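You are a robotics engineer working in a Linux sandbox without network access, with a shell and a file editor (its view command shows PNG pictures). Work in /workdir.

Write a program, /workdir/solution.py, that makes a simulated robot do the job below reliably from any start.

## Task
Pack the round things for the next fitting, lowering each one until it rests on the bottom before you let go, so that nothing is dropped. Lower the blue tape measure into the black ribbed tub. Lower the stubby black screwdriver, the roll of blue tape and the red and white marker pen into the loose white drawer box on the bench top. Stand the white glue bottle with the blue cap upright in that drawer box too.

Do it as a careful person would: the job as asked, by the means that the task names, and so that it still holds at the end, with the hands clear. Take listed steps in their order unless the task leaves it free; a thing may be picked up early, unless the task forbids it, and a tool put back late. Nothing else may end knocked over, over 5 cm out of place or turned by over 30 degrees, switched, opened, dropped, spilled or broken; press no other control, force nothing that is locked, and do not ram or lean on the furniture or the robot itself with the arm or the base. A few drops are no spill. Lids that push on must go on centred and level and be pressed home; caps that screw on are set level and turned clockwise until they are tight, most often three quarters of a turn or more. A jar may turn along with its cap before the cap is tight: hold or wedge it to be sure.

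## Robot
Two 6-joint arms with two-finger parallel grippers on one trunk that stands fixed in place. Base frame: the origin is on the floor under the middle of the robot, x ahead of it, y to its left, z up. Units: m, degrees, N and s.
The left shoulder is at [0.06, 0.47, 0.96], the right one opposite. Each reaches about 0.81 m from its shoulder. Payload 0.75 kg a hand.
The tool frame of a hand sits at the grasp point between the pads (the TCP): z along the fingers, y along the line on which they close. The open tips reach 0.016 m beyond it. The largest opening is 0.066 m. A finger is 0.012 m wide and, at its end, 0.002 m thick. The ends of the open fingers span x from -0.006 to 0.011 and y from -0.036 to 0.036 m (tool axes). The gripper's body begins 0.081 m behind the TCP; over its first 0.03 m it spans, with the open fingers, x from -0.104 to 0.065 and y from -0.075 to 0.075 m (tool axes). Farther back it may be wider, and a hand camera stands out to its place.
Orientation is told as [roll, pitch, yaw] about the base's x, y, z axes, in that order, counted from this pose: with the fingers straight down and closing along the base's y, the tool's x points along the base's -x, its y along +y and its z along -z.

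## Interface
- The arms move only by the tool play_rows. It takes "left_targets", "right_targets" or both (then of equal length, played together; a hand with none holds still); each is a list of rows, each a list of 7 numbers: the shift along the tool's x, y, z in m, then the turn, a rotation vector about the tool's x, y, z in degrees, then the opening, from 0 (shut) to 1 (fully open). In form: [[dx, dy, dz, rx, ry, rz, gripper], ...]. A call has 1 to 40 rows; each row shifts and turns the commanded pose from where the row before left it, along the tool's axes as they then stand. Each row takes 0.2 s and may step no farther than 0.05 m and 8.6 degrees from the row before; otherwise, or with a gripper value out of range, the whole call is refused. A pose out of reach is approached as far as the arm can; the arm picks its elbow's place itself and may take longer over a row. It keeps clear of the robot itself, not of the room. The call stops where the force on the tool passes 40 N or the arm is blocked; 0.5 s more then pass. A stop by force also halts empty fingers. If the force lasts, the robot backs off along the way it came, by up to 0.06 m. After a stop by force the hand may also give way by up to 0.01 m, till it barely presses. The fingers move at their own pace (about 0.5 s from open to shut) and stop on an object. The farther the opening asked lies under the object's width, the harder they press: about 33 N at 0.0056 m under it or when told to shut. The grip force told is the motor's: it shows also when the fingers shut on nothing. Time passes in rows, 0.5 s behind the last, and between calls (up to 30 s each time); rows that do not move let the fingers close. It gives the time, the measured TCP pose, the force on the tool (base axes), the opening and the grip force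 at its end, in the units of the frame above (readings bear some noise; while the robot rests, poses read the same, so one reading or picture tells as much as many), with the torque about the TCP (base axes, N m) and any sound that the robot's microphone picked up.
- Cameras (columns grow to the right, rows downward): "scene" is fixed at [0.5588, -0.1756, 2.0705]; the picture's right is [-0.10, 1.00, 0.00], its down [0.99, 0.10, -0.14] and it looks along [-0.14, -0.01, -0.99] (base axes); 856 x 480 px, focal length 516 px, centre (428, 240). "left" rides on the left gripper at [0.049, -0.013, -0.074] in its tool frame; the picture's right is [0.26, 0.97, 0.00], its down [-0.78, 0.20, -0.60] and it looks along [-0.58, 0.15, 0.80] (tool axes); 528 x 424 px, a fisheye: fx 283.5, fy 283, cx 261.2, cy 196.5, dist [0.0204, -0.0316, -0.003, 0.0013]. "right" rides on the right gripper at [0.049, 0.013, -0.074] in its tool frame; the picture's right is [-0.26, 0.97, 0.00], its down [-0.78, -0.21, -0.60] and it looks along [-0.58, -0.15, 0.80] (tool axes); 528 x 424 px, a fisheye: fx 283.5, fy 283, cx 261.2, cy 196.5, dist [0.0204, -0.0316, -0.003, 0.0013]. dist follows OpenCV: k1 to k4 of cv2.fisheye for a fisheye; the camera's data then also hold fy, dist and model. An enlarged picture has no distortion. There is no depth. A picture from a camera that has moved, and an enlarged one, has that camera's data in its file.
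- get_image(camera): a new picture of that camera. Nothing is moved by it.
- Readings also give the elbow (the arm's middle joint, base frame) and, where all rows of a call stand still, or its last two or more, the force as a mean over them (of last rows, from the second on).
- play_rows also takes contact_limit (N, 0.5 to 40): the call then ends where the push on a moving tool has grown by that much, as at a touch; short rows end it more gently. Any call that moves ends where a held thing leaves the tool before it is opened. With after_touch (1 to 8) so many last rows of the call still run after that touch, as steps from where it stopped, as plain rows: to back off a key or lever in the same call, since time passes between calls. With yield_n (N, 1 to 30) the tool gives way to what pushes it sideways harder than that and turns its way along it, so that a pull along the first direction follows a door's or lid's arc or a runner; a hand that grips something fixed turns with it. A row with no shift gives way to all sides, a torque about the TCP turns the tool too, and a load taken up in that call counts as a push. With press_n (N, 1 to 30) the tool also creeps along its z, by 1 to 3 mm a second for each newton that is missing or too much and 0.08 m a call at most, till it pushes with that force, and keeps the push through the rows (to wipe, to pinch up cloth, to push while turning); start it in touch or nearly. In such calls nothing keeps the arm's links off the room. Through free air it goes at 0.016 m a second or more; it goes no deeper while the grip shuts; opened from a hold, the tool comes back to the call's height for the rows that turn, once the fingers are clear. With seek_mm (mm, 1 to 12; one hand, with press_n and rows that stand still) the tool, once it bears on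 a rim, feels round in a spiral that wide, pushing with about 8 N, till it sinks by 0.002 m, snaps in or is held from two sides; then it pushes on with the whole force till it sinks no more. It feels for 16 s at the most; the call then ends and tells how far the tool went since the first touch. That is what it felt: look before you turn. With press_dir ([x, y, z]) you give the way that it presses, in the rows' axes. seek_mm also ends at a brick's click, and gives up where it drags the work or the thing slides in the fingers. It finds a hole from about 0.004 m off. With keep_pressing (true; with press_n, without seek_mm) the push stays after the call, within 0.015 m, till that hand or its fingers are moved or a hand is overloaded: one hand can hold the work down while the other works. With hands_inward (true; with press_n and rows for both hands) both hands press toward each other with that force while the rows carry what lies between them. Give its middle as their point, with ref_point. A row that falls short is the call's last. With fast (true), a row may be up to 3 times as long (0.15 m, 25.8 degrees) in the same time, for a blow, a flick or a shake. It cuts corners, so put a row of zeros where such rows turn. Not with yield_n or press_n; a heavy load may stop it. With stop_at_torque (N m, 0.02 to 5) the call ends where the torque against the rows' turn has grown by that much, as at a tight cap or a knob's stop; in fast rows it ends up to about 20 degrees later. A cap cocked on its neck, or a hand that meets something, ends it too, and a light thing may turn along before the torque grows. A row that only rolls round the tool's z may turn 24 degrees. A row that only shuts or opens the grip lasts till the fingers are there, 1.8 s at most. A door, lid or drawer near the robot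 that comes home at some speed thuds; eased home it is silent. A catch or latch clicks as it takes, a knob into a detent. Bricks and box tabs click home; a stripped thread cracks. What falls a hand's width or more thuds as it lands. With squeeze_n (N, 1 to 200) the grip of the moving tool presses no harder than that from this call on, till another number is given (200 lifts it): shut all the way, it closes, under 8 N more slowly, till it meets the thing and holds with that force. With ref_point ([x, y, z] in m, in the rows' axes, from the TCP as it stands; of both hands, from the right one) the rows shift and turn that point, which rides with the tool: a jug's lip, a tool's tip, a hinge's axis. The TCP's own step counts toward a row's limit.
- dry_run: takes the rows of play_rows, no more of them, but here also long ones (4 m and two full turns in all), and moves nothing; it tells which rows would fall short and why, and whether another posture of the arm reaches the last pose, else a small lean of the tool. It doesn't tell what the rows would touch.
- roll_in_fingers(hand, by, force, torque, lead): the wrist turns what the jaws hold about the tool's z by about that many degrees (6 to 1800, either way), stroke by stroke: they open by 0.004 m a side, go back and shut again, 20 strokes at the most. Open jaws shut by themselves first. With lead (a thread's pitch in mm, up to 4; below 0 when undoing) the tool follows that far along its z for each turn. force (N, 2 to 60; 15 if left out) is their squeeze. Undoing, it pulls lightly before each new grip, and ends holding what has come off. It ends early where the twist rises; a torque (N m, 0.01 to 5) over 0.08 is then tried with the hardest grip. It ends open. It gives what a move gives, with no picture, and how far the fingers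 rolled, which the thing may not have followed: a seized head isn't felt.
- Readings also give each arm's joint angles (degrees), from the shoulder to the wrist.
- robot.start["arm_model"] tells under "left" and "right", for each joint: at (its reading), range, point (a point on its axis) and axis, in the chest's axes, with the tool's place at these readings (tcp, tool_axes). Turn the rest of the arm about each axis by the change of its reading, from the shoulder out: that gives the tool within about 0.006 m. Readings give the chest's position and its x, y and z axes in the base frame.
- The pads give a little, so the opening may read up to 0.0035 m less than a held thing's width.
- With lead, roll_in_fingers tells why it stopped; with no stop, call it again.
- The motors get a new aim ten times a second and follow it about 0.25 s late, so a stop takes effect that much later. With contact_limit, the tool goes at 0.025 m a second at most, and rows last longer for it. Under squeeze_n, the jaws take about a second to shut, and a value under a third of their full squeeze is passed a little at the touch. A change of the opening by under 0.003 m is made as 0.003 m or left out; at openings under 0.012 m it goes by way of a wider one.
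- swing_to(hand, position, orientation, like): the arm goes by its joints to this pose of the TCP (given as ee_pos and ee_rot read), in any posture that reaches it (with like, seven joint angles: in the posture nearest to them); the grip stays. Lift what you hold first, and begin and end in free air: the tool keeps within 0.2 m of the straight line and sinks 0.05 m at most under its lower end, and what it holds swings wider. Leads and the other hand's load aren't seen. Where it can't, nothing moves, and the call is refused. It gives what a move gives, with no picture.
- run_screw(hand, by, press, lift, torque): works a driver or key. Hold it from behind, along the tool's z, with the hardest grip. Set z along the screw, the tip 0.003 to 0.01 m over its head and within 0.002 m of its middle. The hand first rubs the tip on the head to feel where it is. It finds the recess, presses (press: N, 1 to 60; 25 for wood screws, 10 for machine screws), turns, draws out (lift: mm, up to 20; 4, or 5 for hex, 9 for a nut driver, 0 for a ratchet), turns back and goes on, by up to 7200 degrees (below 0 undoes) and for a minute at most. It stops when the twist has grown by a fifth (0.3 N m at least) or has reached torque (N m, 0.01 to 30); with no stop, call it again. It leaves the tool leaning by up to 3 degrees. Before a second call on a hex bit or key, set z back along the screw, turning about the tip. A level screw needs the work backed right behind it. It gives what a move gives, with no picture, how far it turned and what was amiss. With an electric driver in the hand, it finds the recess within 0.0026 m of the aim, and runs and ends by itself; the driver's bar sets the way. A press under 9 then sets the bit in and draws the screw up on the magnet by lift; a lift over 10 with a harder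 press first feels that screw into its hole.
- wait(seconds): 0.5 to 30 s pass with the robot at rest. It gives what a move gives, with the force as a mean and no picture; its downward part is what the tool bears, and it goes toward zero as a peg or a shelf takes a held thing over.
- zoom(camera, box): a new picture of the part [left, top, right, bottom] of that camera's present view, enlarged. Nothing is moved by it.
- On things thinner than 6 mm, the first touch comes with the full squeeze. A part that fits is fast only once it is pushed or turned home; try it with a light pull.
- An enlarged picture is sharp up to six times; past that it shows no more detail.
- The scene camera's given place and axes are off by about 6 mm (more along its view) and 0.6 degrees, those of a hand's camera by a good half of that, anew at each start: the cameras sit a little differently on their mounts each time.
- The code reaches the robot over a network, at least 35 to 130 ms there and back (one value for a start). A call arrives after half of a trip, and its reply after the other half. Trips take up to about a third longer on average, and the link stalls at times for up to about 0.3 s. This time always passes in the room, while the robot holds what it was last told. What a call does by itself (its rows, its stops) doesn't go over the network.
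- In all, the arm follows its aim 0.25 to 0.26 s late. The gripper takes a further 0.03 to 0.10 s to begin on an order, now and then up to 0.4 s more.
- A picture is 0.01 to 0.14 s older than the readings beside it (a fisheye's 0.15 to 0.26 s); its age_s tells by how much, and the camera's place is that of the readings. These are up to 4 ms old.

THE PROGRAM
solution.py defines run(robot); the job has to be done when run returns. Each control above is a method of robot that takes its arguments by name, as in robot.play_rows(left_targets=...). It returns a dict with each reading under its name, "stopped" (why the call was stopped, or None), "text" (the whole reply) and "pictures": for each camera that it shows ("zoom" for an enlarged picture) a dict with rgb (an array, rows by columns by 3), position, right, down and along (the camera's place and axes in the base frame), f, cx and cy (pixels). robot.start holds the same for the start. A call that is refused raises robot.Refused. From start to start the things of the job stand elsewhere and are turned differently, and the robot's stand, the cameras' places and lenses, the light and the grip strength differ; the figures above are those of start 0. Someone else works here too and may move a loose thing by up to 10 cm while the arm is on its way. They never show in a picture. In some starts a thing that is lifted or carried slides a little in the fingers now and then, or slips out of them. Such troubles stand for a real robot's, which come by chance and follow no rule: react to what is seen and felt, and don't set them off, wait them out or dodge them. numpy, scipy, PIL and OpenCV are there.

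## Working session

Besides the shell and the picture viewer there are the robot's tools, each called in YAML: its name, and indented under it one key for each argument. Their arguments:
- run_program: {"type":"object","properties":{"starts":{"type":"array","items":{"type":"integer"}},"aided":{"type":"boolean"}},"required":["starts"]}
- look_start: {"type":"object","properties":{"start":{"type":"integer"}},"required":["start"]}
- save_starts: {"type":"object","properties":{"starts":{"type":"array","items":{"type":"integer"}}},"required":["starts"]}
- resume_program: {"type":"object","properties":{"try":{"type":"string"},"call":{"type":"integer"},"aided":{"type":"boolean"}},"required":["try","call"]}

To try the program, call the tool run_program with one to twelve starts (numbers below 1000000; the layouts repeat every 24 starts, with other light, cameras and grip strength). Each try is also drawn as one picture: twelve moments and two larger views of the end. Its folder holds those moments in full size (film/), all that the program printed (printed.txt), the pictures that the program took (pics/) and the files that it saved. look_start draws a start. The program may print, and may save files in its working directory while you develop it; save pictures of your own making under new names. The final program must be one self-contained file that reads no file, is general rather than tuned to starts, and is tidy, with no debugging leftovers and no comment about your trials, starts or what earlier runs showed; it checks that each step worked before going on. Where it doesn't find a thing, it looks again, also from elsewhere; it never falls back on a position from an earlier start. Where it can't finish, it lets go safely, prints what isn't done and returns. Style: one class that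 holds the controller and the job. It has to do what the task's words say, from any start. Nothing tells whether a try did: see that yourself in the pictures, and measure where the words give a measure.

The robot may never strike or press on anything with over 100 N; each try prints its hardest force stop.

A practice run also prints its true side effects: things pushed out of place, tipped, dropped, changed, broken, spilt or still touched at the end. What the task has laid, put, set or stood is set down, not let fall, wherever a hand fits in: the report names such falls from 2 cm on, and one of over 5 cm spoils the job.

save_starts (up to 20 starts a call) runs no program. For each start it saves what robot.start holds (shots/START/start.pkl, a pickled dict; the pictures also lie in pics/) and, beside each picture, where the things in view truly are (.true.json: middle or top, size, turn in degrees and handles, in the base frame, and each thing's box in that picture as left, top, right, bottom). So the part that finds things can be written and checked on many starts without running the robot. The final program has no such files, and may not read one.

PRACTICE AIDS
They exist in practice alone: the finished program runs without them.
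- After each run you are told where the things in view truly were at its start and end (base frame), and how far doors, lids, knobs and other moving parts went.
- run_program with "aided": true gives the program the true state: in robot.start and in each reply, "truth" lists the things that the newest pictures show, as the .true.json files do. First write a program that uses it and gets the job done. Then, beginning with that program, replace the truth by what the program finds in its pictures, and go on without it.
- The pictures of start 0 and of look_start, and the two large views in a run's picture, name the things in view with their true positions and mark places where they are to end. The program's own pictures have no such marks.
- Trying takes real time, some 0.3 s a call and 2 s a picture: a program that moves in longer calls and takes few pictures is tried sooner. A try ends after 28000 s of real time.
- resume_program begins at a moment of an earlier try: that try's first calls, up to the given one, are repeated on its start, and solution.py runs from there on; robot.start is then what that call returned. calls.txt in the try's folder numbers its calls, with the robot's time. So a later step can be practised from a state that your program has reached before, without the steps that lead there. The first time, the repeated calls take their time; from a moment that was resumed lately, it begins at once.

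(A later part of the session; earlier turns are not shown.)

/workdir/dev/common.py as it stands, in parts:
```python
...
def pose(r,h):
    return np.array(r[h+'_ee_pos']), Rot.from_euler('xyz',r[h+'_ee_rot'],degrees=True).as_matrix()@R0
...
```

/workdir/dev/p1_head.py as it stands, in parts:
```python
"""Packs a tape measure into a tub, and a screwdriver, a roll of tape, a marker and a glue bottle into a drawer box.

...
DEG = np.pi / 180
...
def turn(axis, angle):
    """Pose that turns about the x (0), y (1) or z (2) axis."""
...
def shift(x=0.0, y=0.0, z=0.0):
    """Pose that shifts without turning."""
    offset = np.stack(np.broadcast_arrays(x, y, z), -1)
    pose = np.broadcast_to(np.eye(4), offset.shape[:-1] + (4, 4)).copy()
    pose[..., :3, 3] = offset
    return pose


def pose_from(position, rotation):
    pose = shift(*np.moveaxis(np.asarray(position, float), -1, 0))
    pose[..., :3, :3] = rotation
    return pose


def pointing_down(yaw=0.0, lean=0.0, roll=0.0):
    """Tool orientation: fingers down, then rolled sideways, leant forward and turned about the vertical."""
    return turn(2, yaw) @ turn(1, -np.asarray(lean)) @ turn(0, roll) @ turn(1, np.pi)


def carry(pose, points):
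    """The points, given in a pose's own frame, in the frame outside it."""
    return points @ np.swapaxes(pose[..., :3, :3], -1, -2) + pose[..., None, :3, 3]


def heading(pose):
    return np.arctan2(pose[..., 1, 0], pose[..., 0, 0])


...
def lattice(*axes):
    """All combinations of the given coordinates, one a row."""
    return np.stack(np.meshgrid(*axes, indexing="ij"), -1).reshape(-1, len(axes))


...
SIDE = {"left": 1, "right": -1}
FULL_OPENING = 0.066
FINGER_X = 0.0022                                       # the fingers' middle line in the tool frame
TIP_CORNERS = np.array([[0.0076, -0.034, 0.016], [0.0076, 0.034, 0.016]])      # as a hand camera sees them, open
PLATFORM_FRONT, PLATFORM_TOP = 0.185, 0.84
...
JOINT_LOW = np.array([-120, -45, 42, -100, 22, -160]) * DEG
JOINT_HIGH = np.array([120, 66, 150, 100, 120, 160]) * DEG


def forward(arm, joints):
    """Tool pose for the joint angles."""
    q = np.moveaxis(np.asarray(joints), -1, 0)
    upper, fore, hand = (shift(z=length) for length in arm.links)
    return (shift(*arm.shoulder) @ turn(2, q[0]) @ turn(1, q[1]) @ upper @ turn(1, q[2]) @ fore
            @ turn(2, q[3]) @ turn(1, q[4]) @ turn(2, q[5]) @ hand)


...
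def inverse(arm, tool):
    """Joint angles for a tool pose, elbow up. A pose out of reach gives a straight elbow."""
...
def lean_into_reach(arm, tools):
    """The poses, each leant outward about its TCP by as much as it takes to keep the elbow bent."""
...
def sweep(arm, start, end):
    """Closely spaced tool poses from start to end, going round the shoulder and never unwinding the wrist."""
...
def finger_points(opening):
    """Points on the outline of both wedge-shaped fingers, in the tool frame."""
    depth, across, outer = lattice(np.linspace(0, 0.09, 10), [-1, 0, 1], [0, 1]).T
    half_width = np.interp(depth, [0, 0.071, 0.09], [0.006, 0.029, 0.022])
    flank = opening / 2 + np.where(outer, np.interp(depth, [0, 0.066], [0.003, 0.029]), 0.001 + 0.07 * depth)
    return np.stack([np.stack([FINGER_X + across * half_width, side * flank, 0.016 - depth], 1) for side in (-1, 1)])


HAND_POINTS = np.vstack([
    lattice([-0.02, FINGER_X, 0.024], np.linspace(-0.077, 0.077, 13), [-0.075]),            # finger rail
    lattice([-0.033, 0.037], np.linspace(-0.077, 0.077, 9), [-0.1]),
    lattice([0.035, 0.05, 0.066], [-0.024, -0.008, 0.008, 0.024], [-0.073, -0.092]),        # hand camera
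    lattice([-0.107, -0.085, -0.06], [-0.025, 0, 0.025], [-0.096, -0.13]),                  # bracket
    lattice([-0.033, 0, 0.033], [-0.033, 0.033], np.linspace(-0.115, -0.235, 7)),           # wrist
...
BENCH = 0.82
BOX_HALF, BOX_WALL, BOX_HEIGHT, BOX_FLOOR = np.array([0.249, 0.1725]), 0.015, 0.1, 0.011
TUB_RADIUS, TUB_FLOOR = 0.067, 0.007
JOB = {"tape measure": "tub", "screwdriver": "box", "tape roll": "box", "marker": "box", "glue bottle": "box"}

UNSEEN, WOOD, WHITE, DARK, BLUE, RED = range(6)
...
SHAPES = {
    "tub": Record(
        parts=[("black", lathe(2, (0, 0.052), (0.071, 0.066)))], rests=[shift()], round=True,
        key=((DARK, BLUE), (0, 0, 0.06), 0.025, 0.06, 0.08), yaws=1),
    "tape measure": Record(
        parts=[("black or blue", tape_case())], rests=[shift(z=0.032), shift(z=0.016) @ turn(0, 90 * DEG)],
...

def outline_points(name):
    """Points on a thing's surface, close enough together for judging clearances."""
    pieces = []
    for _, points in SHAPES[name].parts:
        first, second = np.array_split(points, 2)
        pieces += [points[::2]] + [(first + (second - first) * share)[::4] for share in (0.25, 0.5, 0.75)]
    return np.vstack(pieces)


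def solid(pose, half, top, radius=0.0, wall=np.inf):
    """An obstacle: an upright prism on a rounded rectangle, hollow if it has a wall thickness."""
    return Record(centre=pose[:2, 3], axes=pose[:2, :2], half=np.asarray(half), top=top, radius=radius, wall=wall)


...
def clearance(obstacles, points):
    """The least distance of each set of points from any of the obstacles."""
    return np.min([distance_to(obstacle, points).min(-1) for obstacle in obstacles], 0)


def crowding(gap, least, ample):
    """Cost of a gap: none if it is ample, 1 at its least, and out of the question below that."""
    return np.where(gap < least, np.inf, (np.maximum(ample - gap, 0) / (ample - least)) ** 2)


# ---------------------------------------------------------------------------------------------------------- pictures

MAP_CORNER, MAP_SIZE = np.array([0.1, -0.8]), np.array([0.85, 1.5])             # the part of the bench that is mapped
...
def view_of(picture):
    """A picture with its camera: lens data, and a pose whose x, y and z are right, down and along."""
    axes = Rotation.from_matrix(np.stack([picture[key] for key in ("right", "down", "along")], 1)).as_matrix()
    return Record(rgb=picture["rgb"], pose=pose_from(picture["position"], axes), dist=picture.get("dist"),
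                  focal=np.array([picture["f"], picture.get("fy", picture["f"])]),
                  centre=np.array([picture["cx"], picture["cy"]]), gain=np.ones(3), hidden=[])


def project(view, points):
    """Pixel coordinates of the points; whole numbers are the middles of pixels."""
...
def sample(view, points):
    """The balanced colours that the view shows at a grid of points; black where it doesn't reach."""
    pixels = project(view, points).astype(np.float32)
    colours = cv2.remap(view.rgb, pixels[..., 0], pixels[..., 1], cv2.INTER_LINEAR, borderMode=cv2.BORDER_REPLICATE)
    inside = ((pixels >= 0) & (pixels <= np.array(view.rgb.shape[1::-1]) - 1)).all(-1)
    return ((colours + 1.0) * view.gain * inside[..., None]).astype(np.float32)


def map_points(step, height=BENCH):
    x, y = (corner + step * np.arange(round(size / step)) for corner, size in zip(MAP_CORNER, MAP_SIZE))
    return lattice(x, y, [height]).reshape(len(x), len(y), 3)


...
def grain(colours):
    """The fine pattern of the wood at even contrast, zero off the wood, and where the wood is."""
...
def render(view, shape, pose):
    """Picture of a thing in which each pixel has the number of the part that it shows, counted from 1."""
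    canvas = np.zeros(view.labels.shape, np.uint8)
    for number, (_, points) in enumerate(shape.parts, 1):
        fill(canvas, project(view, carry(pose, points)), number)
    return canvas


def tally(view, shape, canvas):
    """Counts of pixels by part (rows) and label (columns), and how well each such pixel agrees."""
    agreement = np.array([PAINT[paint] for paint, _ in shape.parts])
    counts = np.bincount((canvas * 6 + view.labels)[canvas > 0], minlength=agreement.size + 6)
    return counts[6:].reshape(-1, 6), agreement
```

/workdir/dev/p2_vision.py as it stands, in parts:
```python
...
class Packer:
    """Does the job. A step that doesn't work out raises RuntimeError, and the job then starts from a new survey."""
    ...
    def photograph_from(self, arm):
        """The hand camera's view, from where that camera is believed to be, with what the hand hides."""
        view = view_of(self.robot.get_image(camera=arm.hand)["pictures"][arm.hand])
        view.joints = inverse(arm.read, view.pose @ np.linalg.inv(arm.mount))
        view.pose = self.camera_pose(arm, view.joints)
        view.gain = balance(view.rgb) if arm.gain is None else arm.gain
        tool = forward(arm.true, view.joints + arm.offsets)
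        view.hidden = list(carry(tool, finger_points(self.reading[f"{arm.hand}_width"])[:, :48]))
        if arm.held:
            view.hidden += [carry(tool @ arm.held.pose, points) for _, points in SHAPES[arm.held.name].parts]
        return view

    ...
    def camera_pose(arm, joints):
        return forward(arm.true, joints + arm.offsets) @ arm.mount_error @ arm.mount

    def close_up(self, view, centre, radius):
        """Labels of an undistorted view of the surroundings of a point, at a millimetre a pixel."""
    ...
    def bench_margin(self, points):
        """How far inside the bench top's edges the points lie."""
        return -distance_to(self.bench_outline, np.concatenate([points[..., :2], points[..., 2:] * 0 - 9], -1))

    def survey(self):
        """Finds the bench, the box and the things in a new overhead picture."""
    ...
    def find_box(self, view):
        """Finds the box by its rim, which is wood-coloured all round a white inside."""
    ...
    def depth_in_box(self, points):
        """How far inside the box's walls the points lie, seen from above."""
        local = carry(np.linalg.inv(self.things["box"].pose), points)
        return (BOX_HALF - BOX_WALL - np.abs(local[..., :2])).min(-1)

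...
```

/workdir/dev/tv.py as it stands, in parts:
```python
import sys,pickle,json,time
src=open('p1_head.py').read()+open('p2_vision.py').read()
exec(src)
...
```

```bash
cd /workdir/dev; cat > p3_rest.py <<'EOF'

    def has_moved(self, name, view):
        """Whether the view shows bare ground where the thing is believed to be."""
        shape, thing = SHAPES[name], self.things[name]
        near = self.close_up(view, carry(thing.pose, outline_points(name)).mean(0), 0.14)
        canvas = render(near, shape, thing.pose)
        canvas[cv2.erode((canvas > 0).astype(np.uint8), np.ones((5, 5), np.uint8)) == 0] = 0
        counts, agreement = tally(near, shape, canvas)
        return counts[:, WOOD][agreement[:, WOOD] == -1].sum() > 0.12 * counts[:, WOOD:].sum() + 40

    def check_scene(self, arm, name):
        """Makes sure that all is still where it was surveyed; the named thing or container is seen from close by."""
        overhead = view_of(self.robot.get_image(camera="scene")["pictures"]["scene"])
        overhead.gain = self.scene.gain
        moved = [other for other in self.things if other in SHAPES and self.has_moved(other, overhead)]
        box = self.things["box"]
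        self.find_box(overhead)
        corners = lattice([-1, 1], [-1, 1], [0]) * [*BOX_HALF, 0]
        before, now = carry(box.pose, corners), carry(self.things["box"].pose, corners)
        if np.linalg.norm(before[:, None] - now, axis=-1).min(1).max() > 0.008:
            moved.append("box")
        self.things["box"] = box
        view = self.photograph_from(arm)
        self.refine_calibration(arm, view)
        if name in SHAPES and self.has_moved(name, view):
            moved.append(name)
        if moved:
            raise RuntimeError(f"the {moved[0]} is no longer where it was")

    # ---- calibrating

    def calibrate(self, arm):
        """Learns where the hand truly is, from pictures of the bench top taken in different postures."""
        side, views = SIDE[arm.hand], []
        for x, y, z, yaw, lean in LOOKOUTS:
            self.travel(arm, shift(x, side * y, z) @ pointing_down(side * yaw * DEG, lean * DEG), FULL_OPENING)
            views.append(self.photograph_from(arm))
        gain = np.median([view.gain for view in views], 0)
        for view in views:
            view.gain = gain
        arm.tip_pixels = self.find_tips(arm, views)
        for search in (55, 25, 6):
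            for view in views:
                view.pose = self.camera_pose(arm, view.joints)
            arm.sightings = [sighting for view in views if (sighting := self.match_grain(view, search))]
            misfit = self.fit_arm(arm)
        if len(arm.sightings) < 3 or misfit > 0.0015:
            raise RuntimeError(f"the {arm.hand} hand's pictures don't match the bench top")
        arm.gain = gain

    def refine_calibration(self, arm, view):
        sighting = self.match_grain(view, 6)
        if sighting:
            arm.sightings.append(sighting)
            self.fit_arm(arm)
            view.pose = self.camera_pose(arm, view.joints)

    @staticmethod
    def find_tips(arm, views):
        """Pixels of the two fingertips: the corners of what stays dark in all the views."""
        brightest = np.max([cv2.GaussianBlur(view.rgb, (0, 0), 0.8).max(2) for view in views], 0)
        camera, tips = Record(**{**vars(views[0]), "pose": arm.mount}), []
        for corner in TIP_CORNERS:
            expected, beyond = project(camera, np.array([corner, corner + [0.001, -0.03 * corner[1], 0.001]]))
            left, top = (expected - 40).astype(int)
            window = brightest[top:top + 100, left:left + 80]
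            dark = (window < np.percentile(window, [5, 70]).mean()).astype(np.uint8)
            _, regions, sizes, _ = cv2.connectedComponentsWithStats(dark)
            finger = np.argwhere(regions == 1 + np.argmax(sizes[1:, cv2.CC_STAT_AREA]))[:, ::-1] + [left, top]
            tips.append(finger[np.argsort(finger @ (beyond - expected))[-3:]].mean(0))
        return Record(camera=camera, pixels=np.array(tips))

    def match_grain(self, view, search):
        """Rays of a hand camera, and the points of the bench top at which their patches of wood grain are found."""
        eye, half = view.pose[:3, 3], 28 if search > 10 else 18
        reach = int(min(0.35, 1.6 * (eye[2] - BENCH)) * 1000)
        border = half + search
        middle = ((eye[:2] - MAP_CORNER) * 1000).astype(int)
        low, high = np.maximum(middle - reach, 0), np.minimum(middle + reach, self.bench_grain.shape)
        points = map_points(0.001)[low[0]:high[0], low[1]:high[1]]
        seen, wood = grain(sample(view, points))
        known = np.pad(self.bench_grain, border)[low[0]:, low[1]:]
        believed, found = [], []
        for i, j in itertools.product(*(range(half, size - half, half) for size in seen.shape)):
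            patch = np.s_[i - half:i + half, j - half:j + half]
            if wood[patch].mean() > 0.6:
                scores = cv2.matchTemplate(known[i:i + 2 * border, j:j + 2 * border], seen[patch], cv2.TM_CCORR_NORMED)
                _, top, _, (column, row) = cv2.minMaxLoc(scores)
                if top > 0.2 and 0 < min(row, column) and max(row, column) < 2 * search:
                    slopes = scores[row - 1:row + 2, column], scores[row, column - 1:column + 2]
                    fraction = [(a - c) / (2 * (a - 2 * b + c) - 1e-9) for a, b, c in slopes]
                    believed.append(points[i, j])
                    found.append(points[i, j, :2] + (np.array([row, column]) + fraction - search) / 1000)
        if len(found) < 20:
            return None
        believed, found = np.array(believed), np.array(found)
        agree = cv2.findHomography(believed[:, :2], found, cv2.RANSAC, 0.003 if search > 10 else 0.0012)[1].ravel() > 0
        if agree.sum() < max(20, 0.4 * len(agree)):
            return None
        return Record(joints=view.joints, rays=(believed[agree] - eye) @ view.pose[:3, :3], points=found[agree])

    def fit_arm(self, arm):
        """Fits the errors of joints, camera mount, shoulder and scale to all sightings; gives the typical misfit."""
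        spread = np.array([0.02, 0.01, 0.01, 0.05, 0.05, 0.05] + [0.005] * 3 + [0.006] * 3 + [0.015, 0.015, 0.002, 0.007])

        def adopt(errors):
            arm.errors, e = errors, errors * spread
            arm.offsets = e[:6]
            eye = arm.mount[:3, 3]
            arm.mount_error = pose_from(eye + e[6:9], Rotation.from_rotvec(e[9:12]).as_matrix()) @ shift(*-eye)
            arm.true = Record(shoulder=arm.read.shoulder + e[12:15], links=arm.read.links * (1 + e[15]))

        def misses():
            cameras = self.camera_pose(arm, np.reshape([sighting.joints for sighting in arm.sightings], (-1, 6)))
            for camera, sighting in zip(cameras, arm.sightings):
                rays = sighting.rays @ camera[:3, :3].T
                yield (camera[:2, 3] + rays[:, :2] * (BENCH - camera[2, 3]) / rays[:, 2:] - sighting.points).ravel()

        def residuals(errors):
            adopt(errors)
            arm.tip_pixels.camera.pose = arm.mount_error @ arm.mount
            tips = project(arm.tip_pixels.camera, TIP_CORNERS) - arm.tip_pixels.pixels
            bench = [2 * np.arcsinh(miss / 0.001) / np.sqrt(len(miss)) * 3 for miss in misses()]
            return np.concatenate([errors, np.arcsinh(tips.ravel() / 2) * 2, *bench])

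        adopt(least_squares(residuals, arm.errors).x)
        return np.median([np.median(np.abs(miss)) for miss in misses()] or [np.inf])

    # ---- moving

    def read_tool(self, hand):
        """The tool's pose as the motors read it."""
        rotation = Rotation.from_euler("xyz", self.reading[f"{hand}_ee_rot"], degrees=True).as_matrix()
        return pose_from(self.reading[f"{hand}_ee_pos"], rotation) @ pointing_down()

    def joints(self, arm):
        return inverse(arm.read, self.read_tool(arm.hand))

    def tool(self, arm):
        """The tool's true pose."""
        return forward(arm.true, self.joints(arm) + arm.offsets)

    def play(self, arm, commands, openings, **options):
        """Sends the hand through the commanded poses, one a row."""
        steps = np.linalg.inv(np.concatenate([[arm.command], commands[:-1]])) @ commands
        rows = np.column_stack([steps[:, :3, 3], Rotation.from_matrix(steps[:, :3, :3]).as_rotvec(degrees=True),
                                np.broadcast_to(openings, len(steps)) / FULL_OPENING])
        for first in range(0, len(rows), 40):
            try:
                self.reading = self.robot.play_rows(**{f"{arm.hand}_targets": rows[first:first + 40].tolist()}, **options)
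            except self.robot.Refused as refusal:
                raise RuntimeError(f"a move was refused: {refusal}") from None
            arm.command = commands[first:first + 40][-1]
            if self.reading["stopped"]:
                arm.command = self.read_tool(arm.hand)
                raise RuntimeError(self.reading["stopped"])

    def follow(self, arm, tools, pace, free=True):
        """Moves through true tool poses by at most pace a row, leading each joint by its lag in that direction."""
        path = inverse(arm.true, tools) - arm.offsets
        before = self.joints(arm)
        lead, commands = inverse(arm.read, arm.command) - before, [inverse(arm.read, arm.command)]
        for joints, step in zip(path, np.diff(path, axis=0, prepend=[before])):
            lag = np.where(step > 0, arm.lag[1], arm.lag[0])
            lead = lead + np.clip(lag - lead, -10 * np.abs(step), 10 * np.abs(step))
            commands.append(joints + lead)
        poses = forward(arm.read, commands)
        turns = Rotation.from_matrix((np.linalg.inv(poses[:-1]) @ poses[1:])[:, :3, :3]).magnitude()
        rows = np.maximum(np.linalg.norm(np.diff(poses[:, :3, 3], axis=0), axis=1) / pace, turns / (7 * DEG))
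        progress = np.concatenate([[0], np.cumsum(rows + 1e-6)])
        ticks = np.linspace(0, progress[-1], int(progress[-1]) + 2)[1:].tolist() + [progress[-1]]
        rows = np.stack([np.interp(ticks, progress, angles) for angles in np.transpose(commands)], 1)
        self.play(arm, forward(arm.read, rows), arm.opening)
        if free:
            now = self.joints(arm)
            travelled = now - np.vstack([before, path])[max(0, len(path) - 4)]
            for direction, moved in enumerate([travelled < -0.25 * DEG, travelled > 0.25 * DEG]):
                arm.lag[direction, moved] = np.clip(commands[-1] - now, -4 * DEG, 2 * DEG)[moved]
        self.check_hold(arm)

    def move(self, arm, goal, pace, tolerance=None):
        """Goes the direct way to a true tool pose; with a tolerance, corrects until the hand is that close to it."""
        for _ in range(6):
            path = sweep(arm.true, self.tool(arm), goal)
            self.follow(arm, path[1:], pace)
            miss = np.linalg.inv(path[-1]) @ self.tool(arm)
            askew = Rotation.from_matrix(miss[:3, :3]).magnitude()
            if tolerance is None or max(np.linalg.norm(miss[:3, 3]), 0.08 * askew) < tolerance:
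                return
            pace = min(pace, SLOW)
        if np.linalg.norm(miss[:3, 3]) > 3 * tolerance:
            raise RuntimeError(f"the {arm.hand} hand doesn't get to its place")

    def travel(self, arm, goal, opening=None):
        """Goes up, across and down to a pose, at the lowest height that clears everything."""
        start, obstacles, options = self.tool(arm), self.obstacles(), []
        body = self.body_points(arm, arm.held, max(opening or 0, self.reading[f"{arm.hand}_width"]))
        for height in np.arange(0.88, 1.19, 0.015):
            up, over = (shift(z=max(height - pose[2, 3], 0)) @ pose for pose in (start, goal))
            across = sweep(arm.true, up, over)
            joints = inverse(arm.true, across)
            overreach = np.maximum(JOINT_LOW - joints, joints - JOINT_HIGH).max()
            gap = clearance(obstacles, self.swept_points(arm, across, body)).min()
            options.append((max(0.03 - gap, 0) + max(overreach - 4 * DEG, 0) * 0.1, gap, up, over))
            if options[-1][0] == 0:
                break
        _, gap, up, over = min(options, key=lambda option: option[0])
        if gap < 0.008:
            raise RuntimeError(f"there is no clear way for the {arm.hand} hand")
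        if up[2, 3] > start[2, 3] + 0.003:
            self.move(arm, up, MODERATE)
        arm.opening = opening or arm.opening
        self.move(arm, over, FAST)
        if over[2, 3] > goal[2, 3] + 0.003:
            self.move(arm, goal, MODERATE)

    def park(self, arm):
        """Withdraws the hand from the bench, out of the overhead camera's way; a held thing stays upright."""
        azimuth = -SIDE[arm.hand] * 65 * DEG
        attitude = pointing_down()
        if arm.held:
            attitude = SHAPES[arm.held.name].rests[0] @ np.linalg.inv(arm.held.pose)
            attitude = turn(2, np.pi - heading(attitude)) @ pose_from([0, 0, 0], attitude[:3, :3])
        goal = shift(*arm.true.shoulder) @ turn(2, azimuth) @ shift(0.245, 0, 0.38) @ attitude @ shift(z=arm.true.links[2])
        if np.linalg.norm((goal - self.tool(arm))[:3, 3]) > 0.05:
            self.travel(arm, goal)

    def set_opening(self, arm, opening, rows=3, **options):
        openings = np.linspace(self.reading[f"{arm.hand}_width"], opening, rows + 1)[1:].clip(0, FULL_OPENING)
        arm.opening = opening
        self.play(arm, np.array([arm.command] * (rows + 2)), np.append(openings, [opening] * 2), **options)

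    def check_hold(self, arm):
        if arm.held and self.reading[f"{arm.hand}_width"] < 0.5 * arm.held.width:
            name, arm.held = arm.held.name, None
            raise RuntimeError(f"the {name} has slipped out of the fingers")

    # ---- planning

    def obstacles(self, without=None):
        """All that the hand and its load must keep clear of."""
        found = [solid(shift(), (PLATFORM_FRONT, 0.57), PLATFORM_TOP)]
        found += [solid(shift(*arm.true.shoulder), (0.085, 0.085), 1.0, 0.085) for arm in self.arms.values()]
        if self.bench_outline:
            edge = pose_from([*self.bench_outline.centre, 0], np.eye(3))
            edge[:2, :2] = self.bench_outline.axes
            found.append(solid(edge @ shift(y=2 + WALL_GAP), (3, 1), 3))
        if self.clutter:
            found.append(self.clutter)
        for name, thing in self.things.items():
            if name != without:
                found += self.solids_of(name, thing.pose)
        return found

    @staticmethod
    def solids_of(name, pose):
        if name == "box":
            runners = [solid(pose @ shift(side * (BOX_HALF[0] + 0.006)), (0.007, BOX_HALF[1]), BENCH + 0.08)
                       for side in (-1, 1)]
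            return [solid(pose, BOX_HALF, BENCH + BOX_HEIGHT, wall=BOX_WALL), *runners]
        if name == "tub":
            return [solid(pose, (TUB_RADIUS, TUB_RADIUS), BENCH + top, TUB_RADIUS, wall)
                    for top, wall in ((0.071, 0.01), (0.025, 0.018))]
        along = pose[:3, 0] if abs(pose[2, 0]) < 0.7 else pose[:3, 2]
        level = shift(*pose[:2, 3]) @ turn(2, np.arctan2(along[1], along[0]))
        points = carry(np.linalg.inv(level) @ pose, np.vstack([points for _, points in SHAPES[name].parts]))
        low, high = points.min(0), points.max(0)
        half = (high - low)[:2] / 2
        radius = half.min() if SHAPES[name].round and pose[2, 2] > 0.7 else 0.005
        return [solid(level @ shift(*(low + high)[:2] / 2), half, high[2], radius)]

    @staticmethod
    def body_points(arm, held, opening):
        """Points on the hand and on its load, in the tool frame."""
        load = [carry(held.pose, outline_points(held.name))] if held else []
        return np.vstack([HAND_POINTS, *finger_points(opening), *load])

    @staticmethod
    def swept_points(arm, tools, body):
        """For each tool pose, the points of the body and of the forearm."""
        joints = inverse(arm.true, tools)
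        elbow = (shift(*arm.true.shoulder) @ turn(2, joints[..., 0]) @ turn(1, joints[..., 1])
                 @ shift(z=arm.true.links[0]) @ turn(1, joints[..., 2]))
        forearm = lattice([-0.035, 0.035], [-0.035, 0.035], np.linspace(-0.03, 0.26, 8))
        return np.concatenate([carry(tools, body), carry(elbow, forearm)], -2)

    def cheapest(self, arm, tools, costs, approaches, body, obstacles):
        """Cost and index of the best of the tool poses, for comfort of the joints and room on the way there."""
        joints = inverse(arm.true, tools)
        room = np.minimum(joints - JOINT_LOW, JOINT_HIGH - joints)
        costs = costs + crowding(room, 0, np.array([5, 5, 20, 50, 15, 70]) * DEG).sum(1)
        order = np.argsort(costs)[:np.isfinite(costs).sum()]
        best = (np.inf, None)
        for first in range(0, len(order), 40):
            batch = order[first:first + 40]
            if costs[batch[0]] >= best[0]:
                break
            total = costs[batch]
            gap = np.full(len(batch), np.inf)
            for approach in approaches:
                alive = np.flatnonzero(np.isfinite(total) & (gap >= LEAST_GAP))
                if len(alive):
                    poses = lean_into_reach(arm.true, approach(tools[batch[alive]]))
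                    gap[alive] = np.minimum(gap[alive], clearance(obstacles, self.swept_points(arm, poses, body)))
                    joints = inverse(arm.true, poses)
                    total[alive[((joints < JOINT_LOW) | (joints > JOINT_HIGH)).any(1)]] = np.inf
            total = total + 2 * crowding(gap, LEAST_GAP, 0.025)
            best = min(best, (total.min(), batch[total.argmin()]), key=lambda option: option[0])
        return best

    @staticmethod
    def grips(name, way):
        """The ways to hold a thing: the tool's pose in the thing's frame, the width gripped and a cost."""
        if (name, way) not in GRIPS:
            return
        x, y, tips, pad, width, yaws, leans = GRIPS[name, way]
        for yaw, (lean, cost) in itertools.product(yaws, leans.items()):
            attitude = pointing_down(yaw * DEG, lean * DEG)
            ahead = carry(attitude, np.array([[FINGER_X, 0, pad]]))[0]
            lowest = carry(attitude, finger_points(width)[0])[:, 2].min()
            tool = shift(x - ahead[0], y - ahead[1], tips - lowest) @ attitude
            yield Record(tool=np.linalg.inv(SHAPES[name].rests[0]) @ tool, width=width, cost=cost)

    def best_pick(self, arm, name, grip):
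        """The best tool pose and opening for taking the thing with that grip, using the thing's symmetry."""
        thing, spins = self.things[name], np.zeros(1)
        if SHAPES[name].round and thing.way == 0:
            poses, costs = thing.pose @ turn(2, np.arange(36) * 10 * DEG), np.zeros(36)
        else:
            spins = np.array([0, -10, 10, -20, 20]) if name in ("marker", "screwdriver") else spins
            poses, costs = thing.pose @ turn(0, spins * DEG), (spins / 12) ** 2
        approaches = [lambda tools, d=d: tools @ shift(z=-d) for d in (0, HOVER / 2, HOVER)]
        approaches += [lambda tools, d=d: shift(z=d) @ tools for d in (0.05, 0.1)]
        options = []
        for play, extra in ((0.022, 0), (0.012, 0.7)):
            opening = min(grip.width + play, FULL_OPENING)
            lowest = carry(poses @ grip.tool, np.vstack(finger_points(opening)))[..., 2].min(1)
            tools = shift(z=np.maximum(thing.support + 0.002 - lowest, 0)) @ poses @ grip.tool
            cost, index = self.cheapest(arm, tools, costs + extra, approaches, self.body_points(arm, None, opening),
                                        self.obstacles(without=name))
            if index is not None:
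                held = Record(name=name, pose=np.linalg.inv(tools[index]) @ poses[index], width=grip.width)
                options.append(Record(cost=cost, tool=tools[index], opening=opening, held=held))
        return min(options, key=lambda option: option.cost, default=None)

    def resting_places(self, arm, name, destination, reserved=()):
        """Poses in which the thing could be left in the tub, in the box or on the bench, and their costs."""
        if destination == "tub":
            places = carry(self.things["tub"].pose, np.array([[0, 0, TUB_FLOOR]]))
        elif destination == "box":
            places = carry(self.things["box"].pose,
                           lattice(np.arange(-0.21, 0.215, 0.0125), np.arange(-0.125, 0.13, 0.0125), [BOX_FLOOR]))
        else:
            places = lattice(np.arange(0.24, 0.56, 0.015), np.arange(-0.45, 0.5, 0.015), [BENCH])
            places = places[(self.bench_margin(places) > 0.04) & (self.depth_in_box(places) < 0)]
        places = places[np.linalg.norm((places - arm.true.shoulder)[:, :2], axis=1) < 0.76]
        obstacles = self.obstacles(without=name) + list(reserved)
        places = places[clearance(obstacles, places[:, None]) > 0.015]
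        poses = (shift(*places.T)[:, None] @ turn(2, np.arange(24) * 15 * DEG) @ SHAPES[name].rests[0]).reshape(-1, 4, 4)
        if destination == "tub" or len(poses) == 0:
            return poses, np.zeros(len(poses))
        points = outline_points(name)
        outline = points[cv2.convexHull(points[:, :2].astype(np.float32), returnPoints=False).ravel()]
        outline = np.vstack([outline, outline / 2]) * [1, 1, 0]
        ample = 0.04 if destination == "box" else 0.09
        costs = 2 * crowding(clearance(obstacles, carry(poses, outline)), 0.014, ample)
        return poses[np.isfinite(costs)], costs[np.isfinite(costs)]

    def best_place(self, arm, held, poses, costs):
        """The best of the resting places for a thing that is held in that way, and the tool pose there."""
        tools = poses @ np.linalg.inv(held.pose)
        approaches = [lambda tools, d=d: shift(z=d) @ tools for d in (0, 0.03, 0.06, 0.09, 0.125)]
        cost, index = self.cheapest(arm, tools, costs, approaches, self.body_points(arm, held, self.let_go_opening(held)),
                                    self.obstacles(without=held.name))
        return None if index is None else Record(cost=cost, tool=tools[index], pose=poses[index])

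    @staticmethod
    def let_go_opening(held):
        return min(held.width + 0.016, FULL_OPENING)

    def plan_move(self, arm, name, poses, costs):
        """The cheapest pair of a pick and a place for one arm, or None."""
        best = None
        for grip in sorted(self.grips(name, self.things[name].way), key=lambda grip: grip.cost):
            limit = best.cost if best else np.inf
            pick = grip.cost < limit and self.best_pick(arm, name, grip)
            if pick and grip.cost + pick.cost < limit:
                place = self.best_place(arm, pick.held, poses, costs)
                if place and grip.cost + pick.cost + place.cost < limit:
                    best = Record(cost=grip.cost + pick.cost + place.cost, arm=arm, pick=pick, place=place)
        return best

    def plan_direct(self, name, reserved=()):
        plans = [self.plan_move(arm, name, *self.resting_places(arm, name, JOB[name], reserved))
                 for arm in self.arms.values()]
        return min(filter(None, plans), key=lambda plan: plan.cost, default=None)

    def plan(self, name):
        """A move that packs the thing, or else one that lays it where the other arm can take it and pack it."""
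        reserved = []
        if name == "screwdriver" and "tape roll" in self.things and not self.is_packed("tape roll"):
            roll = self.plan_direct("tape roll")
            if roll:
                reserved = [solid(roll.place.pose, (0.065, 0.065), BENCH + 0.04, 0.065)]
        best = self.plan_direct(name, reserved)
        if best:
            best.destination = JOB[name]
        if best is None or best.cost > RELAY_COST:
            thing = self.things[name]
            giver, taker = sorted(self.arms.values(), key=lambda arm: -SIDE[arm.hand] * thing.pose[1, 3])
            poses, costs = self.resting_places(giver, name, "bench")
            outward = (poses[:, :3, 3] - taker.true.shoulder)[:, :2]
            costs = costs + 2 * crowding(0.68 - np.linalg.norm(outward, axis=1), 0, 0.18)
            if not SHAPES[name].round:
                costs += np.sin(heading(poses) - np.arctan2(outward[:, 1], outward[:, 0])) ** 2
            first = self.plan_move(giver, name, poses, costs)
            if first:
                self.things[name] = Record(pose=first.place.pose, way=0, support=BENCH)
                second = self.plan_move(taker, name, *self.resting_places(taker, name, JOB[name], reserved))
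                self.things[name] = thing
                if second and (best is None or second.cost + 1 < best.cost):
                    best, first.destination = first, "bench"
        if best is None:
            raise RuntimeError(f"the {name} can't be reached or has no room")
        return best

    # ---- handling

    def pick_up(self, arm, pick):
        name = pick.held.name
        self.travel(arm, pick.tool @ shift(z=-HOVER), pick.opening)
        self.check_scene(arm, name)
        self.move(arm, pick.tool @ shift(z=-HOVER), MODERATE, 0.004)
        self.move(arm, pick.tool @ shift(z=-0.02), SLOW, 0.003)
        self.move(arm, pick.tool, CREEP, 0.0015)
        try:
            if self.has_moved(name, self.photograph_from(arm)):
                raise RuntimeError(f"the {name} is no longer where it was")
            self.set_opening(arm, 0, rows=5, squeeze_n=SHAPES[name].squeeze)
            if abs(self.reading[f"{arm.hand}_width"] - pick.held.width) > 0.007:
                raise RuntimeError(f"the fingers haven't closed on the {name} as they should")
        except RuntimeError:
            self.set_opening(arm, pick.opening)
            self.move(arm, pick.tool @ shift(z=-HOVER), SLOW)
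            raise
        thing_pose = pick.tool @ pick.held.pose
        arm.held = Record(name=name, pose=np.linalg.inv(self.tool(arm)) @ thing_pose, width=pick.held.width)
        arm.held.pose[1, 3] = pick.held.pose[1, 3]
        arm.held.planned = pick.held.pose
        del self.things[name]
        self.move(arm, shift(z=0.03) @ pick.tool, SLOW)

    def put_down(self, arm, pose, destination):
        """Takes the held thing over its resting place, lowers it until it rests, lets go and draws back."""
        held = arm.held
        goal = pose @ np.linalg.inv(held.planned)
        goal[:3, 3] += pose[:3, 3] - (goal @ held.pose)[:3, 3]
        above = {"tub": 0.1, "box": 0.125, "bench": 0.05}[destination]
        self.travel(arm, shift(z=above) @ goal)
        self.check_scene(arm, destination)
        self.move(arm, shift(z=above) @ goal, MODERATE, 0.004)
        self.move(arm, shift(z=above / 2 + 0.01) @ goal, SLOW, 0.003)
        self.move(arm, shift(z=0.02) @ goal, SLOW, 0.002)
        self.lower_until_resting(arm, goal)
        arm.held = None
        self.set_opening(arm, self.let_go_opening(held), rows=4)
        self.move(arm, shift(z=0.04) @ goal, CREEP)
        self.move(arm, shift(z=above) @ goal, MODERATE)

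    def lower_until_resting(self, arm, goal):
        """Steps down until the hand no longer follows, then takes the pressure off."""
        height = self.tool(arm)[2, 3]
        aim, lead = height, inverse(arm.read, arm.command) - self.joints(arm)
        while True:
            aim -= 0.005 if aim > goal[2, 3] + 0.008 else 0.0025
            joints = inverse(arm.true, lean_into_reach(arm.true, (shift(z=aim - goal[2, 3]) @ goal)[None]))[0]
            self.play(arm, forward(arm.read, [joints - arm.offsets + lead] * 2), arm.opening)
            self.check_hold(arm)
            previous, height = height, self.tool(arm)[2, 3]
            early = height > goal[2, 3] + 0.003
            if previous - height < 0.001 and height - aim > (0.009 if early else 0.004):
                break
            if height < goal[2, 3] - 0.012:
                raise RuntimeError(f"the {arm.held.name} doesn't come to rest")
        self.play(arm, np.array([shift(z=height - aim) @ arm.command] * 2), arm.opening)

    # ---- the job

    def is_packed(self, name):
        thing = self.things.get(name)
        if thing is None:
            return False
        if JOB[name] == "tub":
            return "tub" in self.things and np.linalg.norm((thing.pose - self.things["tub"].pose)[:2, 3]) < 0.035
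        return thing.support > BENCH and (name != "glue bottle" or thing.way == 0)

    def step(self):
        for arm in self.arms.values():
            self.park(arm)
        self.survey()
        for arm in self.arms.values():
            if arm.gain is None:
                self.calibrate(arm)
                self.park(arm)
                return False
        for name in JOB:
            if name in self.done:
                continue
            if name not in self.things:
                raise RuntimeError(f"the {name} can't be seen")
            plan = self.plan(name)
            self.pick_up(plan.arm, plan.pick)
            self.put_down(plan.arm, plan.place.pose, plan.destination)
            if plan.destination != "bench":
                self.done.add(name)
            return False
        return True

    def run(self):
        self.done = set()
        for _ in range(14):
            try:
                if self.step():
                    return
            except RuntimeError as trouble:
                print(trouble)
                if any(arm.held for arm in self.arms.values()):
                    return


def run(robot):
    Packer(robot).run()
EOF
python3 - <<'EOF'
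s=open('p1_head.py').read()
s=s.replace('''

def outline_points(name):''','''
# For a thing and its way of resting, in its upright frame: x and y of the place that is gripped, the height of the
# fingertips, the tool z that comes over that place, the width there, and the tool's yaws and leans with their costs.
LEANS = {0: 0, 15: 0.1, -15: 0.2, 30: 0.4, -30: 0.8, 42: 1.0}
GRIPS = {
    ("tape measure", 0): (0, 0, 0.024, 0, 0.032, (0, 180), LEANS),
    ("screwdriver", 0): (-0.026, 0, 0.005, 0, 0.035, (0, 180), LEANS),
    ("tape roll", 0): (0, 0.0465, 0.006, -0.004, 0.017, (0, 180), {0: 0, 12: 0.2, -12: 0.4, 24: 0.9}),
    ("marker", 0): (0.002, 0, 0.002, 0, 0.017, (0, 180), LEANS),
    ("glue bottle", 0): (0, 0, 0.128, 0.008, 0.028, (0,), {30: 0, 42: 0.1, 15: 0.3, 52: 0.6}),
    ("glue bottle", 1): (0, 0, 0.065, 0.002, 0.056, (0,), {52: 0, 45: 0.3, 60: 0.3}),
}


def outline_points(name):''',1)
s=s.replace('''JOINT_HIGH = np.array([120, 66, 150, 100, 120, 160]) * DEG
''','''JOINT_HIGH = np.array([120, 66, 150, 100, 120, 160]) * DEG
FAST, MODERATE, SLOW, CREEP = 0.035, 0.02, 0.01, 0.006          # metres a row
HOVER = 0.07                                                    # the hand stops this far short of a grip to look
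LEAST_GAP = 0.007                                               # the hand is never planned closer to an obstacle
RELAY_COST = 3.0                                                # from this cost on, passing a thing over is considered
# Poses of the left hand from which it looks at the bench: x, y, z, and yaw and lean in degrees. The right mirrors them.
LOOKOUTS = [(0.29, 0.27, 1.07, -70, 0), (0.33, 0.36, 1.07, 10, 0), (0.37, 0.30, 1.07, -85, 20),
            (0.33, 0.10, 1.06, 25, 0), (0.34, 0.08, 1.06, -100, 15)]
''')
s=s.replace('''TUB_RADIUS, TUB_FLOOR = 0.067, 0.007
''','''TUB_RADIUS, TUB_FLOOR = 0.067, 0.007
WALL_GAP = 0.11                                         # from the bench's left edge to the wall of the room
''')
open('p1_head.py','w').write(s)
EOF
sed -i "s/open('p2_vision.py').read()/open('p2_vision.py').read()+open('p3_rest.py').read()/" tv.py
python3 tv.py 0 1 9 10 18 20 23 3 5 7 11 12
```

```text
 0 1.9s |   2, -5,  0 q0.72 |   2, -6 q0.94 |   3, -7,  0 q0.65 |   2, 13,  0 q0.71 |  -4, -5 q0.70 |  -2, -4,  0 q0.95 |  -4, -0 q0.74 
 1 1.9s | tape m ---- |   2, -1 q0.93 |  -3, -2, -3 q0.79 |  -2,  5, -0 q0.73 |   0, -2 q0.70 |  -4, -3,  1 q0.81 |  -8,  4 q0.73 
 9 2.0s |  -1,  5, -0 q0.90 |  -0,  3 q0.93 |  -5,  4, -3 q0.70 |   1,  4,  0 q0.72 |  -2,  3 q0.63 |  -0,  2,  1 q0.87 |  -3,  6 q0.64 
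10 1.9s |   3,  6, -1 q0.93 |   4,  1 q0.88 |   3,  2, -4 q0.70 |   9, 23,  0 q0.81 | tape r ---- | marker ---- |  -8,  2 q0.78 
18 1.8s |   4, -6,  1 q0.81 |   5, -8 q0.92 | 310,-138,  2 q0.70 |  -3,  6,  0 q0.53 |   0, -7 q0.66 |  -0, -9, -0 q0.89 |  -3, -5 q0.67 
20 1.9s |  -1,  4,  2 q0.84 |   3,  2 q0.91 | 461,151,-44 q0.86 | -16, -6,  0 q0.79 | tape r ---- |  -2, -1,  0 q0.82 | 107,-258 q0.62L 
23 1.8s |   4,  3,  0 q0.76 |   4,  2 q0.84 | screwd ---- |  -0,  3,  0 q0.65 | tape r ---- |   2, -3, -2 q0.83 | 187,-228 q0.65L 
 3 1.8s |   0, -5,  2 q0.77 |   3, -3 q0.89 |   2, -1, -0 q0.67 |   4,  7,  0 q0.77 |   2, -1 q0.68 |   2, -1, -0 q0.84 |  -1,  7 q0.78 
 5 1.8s |  -1, -6, -2 q0.74 |  -1, -6 q0.96 | screwd ---- |   6,  8, -0 q0.67 |  -1, -2 q0.66 |  -3, -3,  0 q0.94 |  -2,  7 q0.81 
 7 1.8s | tape m ---- |   3, -1 q0.88 |   2,  0, -3 q0.60 |   5, 15,  0 q0.76 | tape r ---- |  -2, -5,  2 q0.79 |  57,-175 q0.63L 
11 1.8s |   4, -5, 22 q0.68 |   0, -1 q0.96 |  -1, -2, -2 q0.76 |  -5,  9,  0 q0.74 | tape r ---- |  -3, -3, -1 q0.85 |  -5,  4 q0.78 
12 1.8s |   0, -3,  1 q0.83 |   1, -3 q0.81 | 241,-126, -9 q0.64 |  -3, -6,  0 q0.80 | tape r ---- |  -3, -3,  1 q0.88 |  -4, -2 q0.77 
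```

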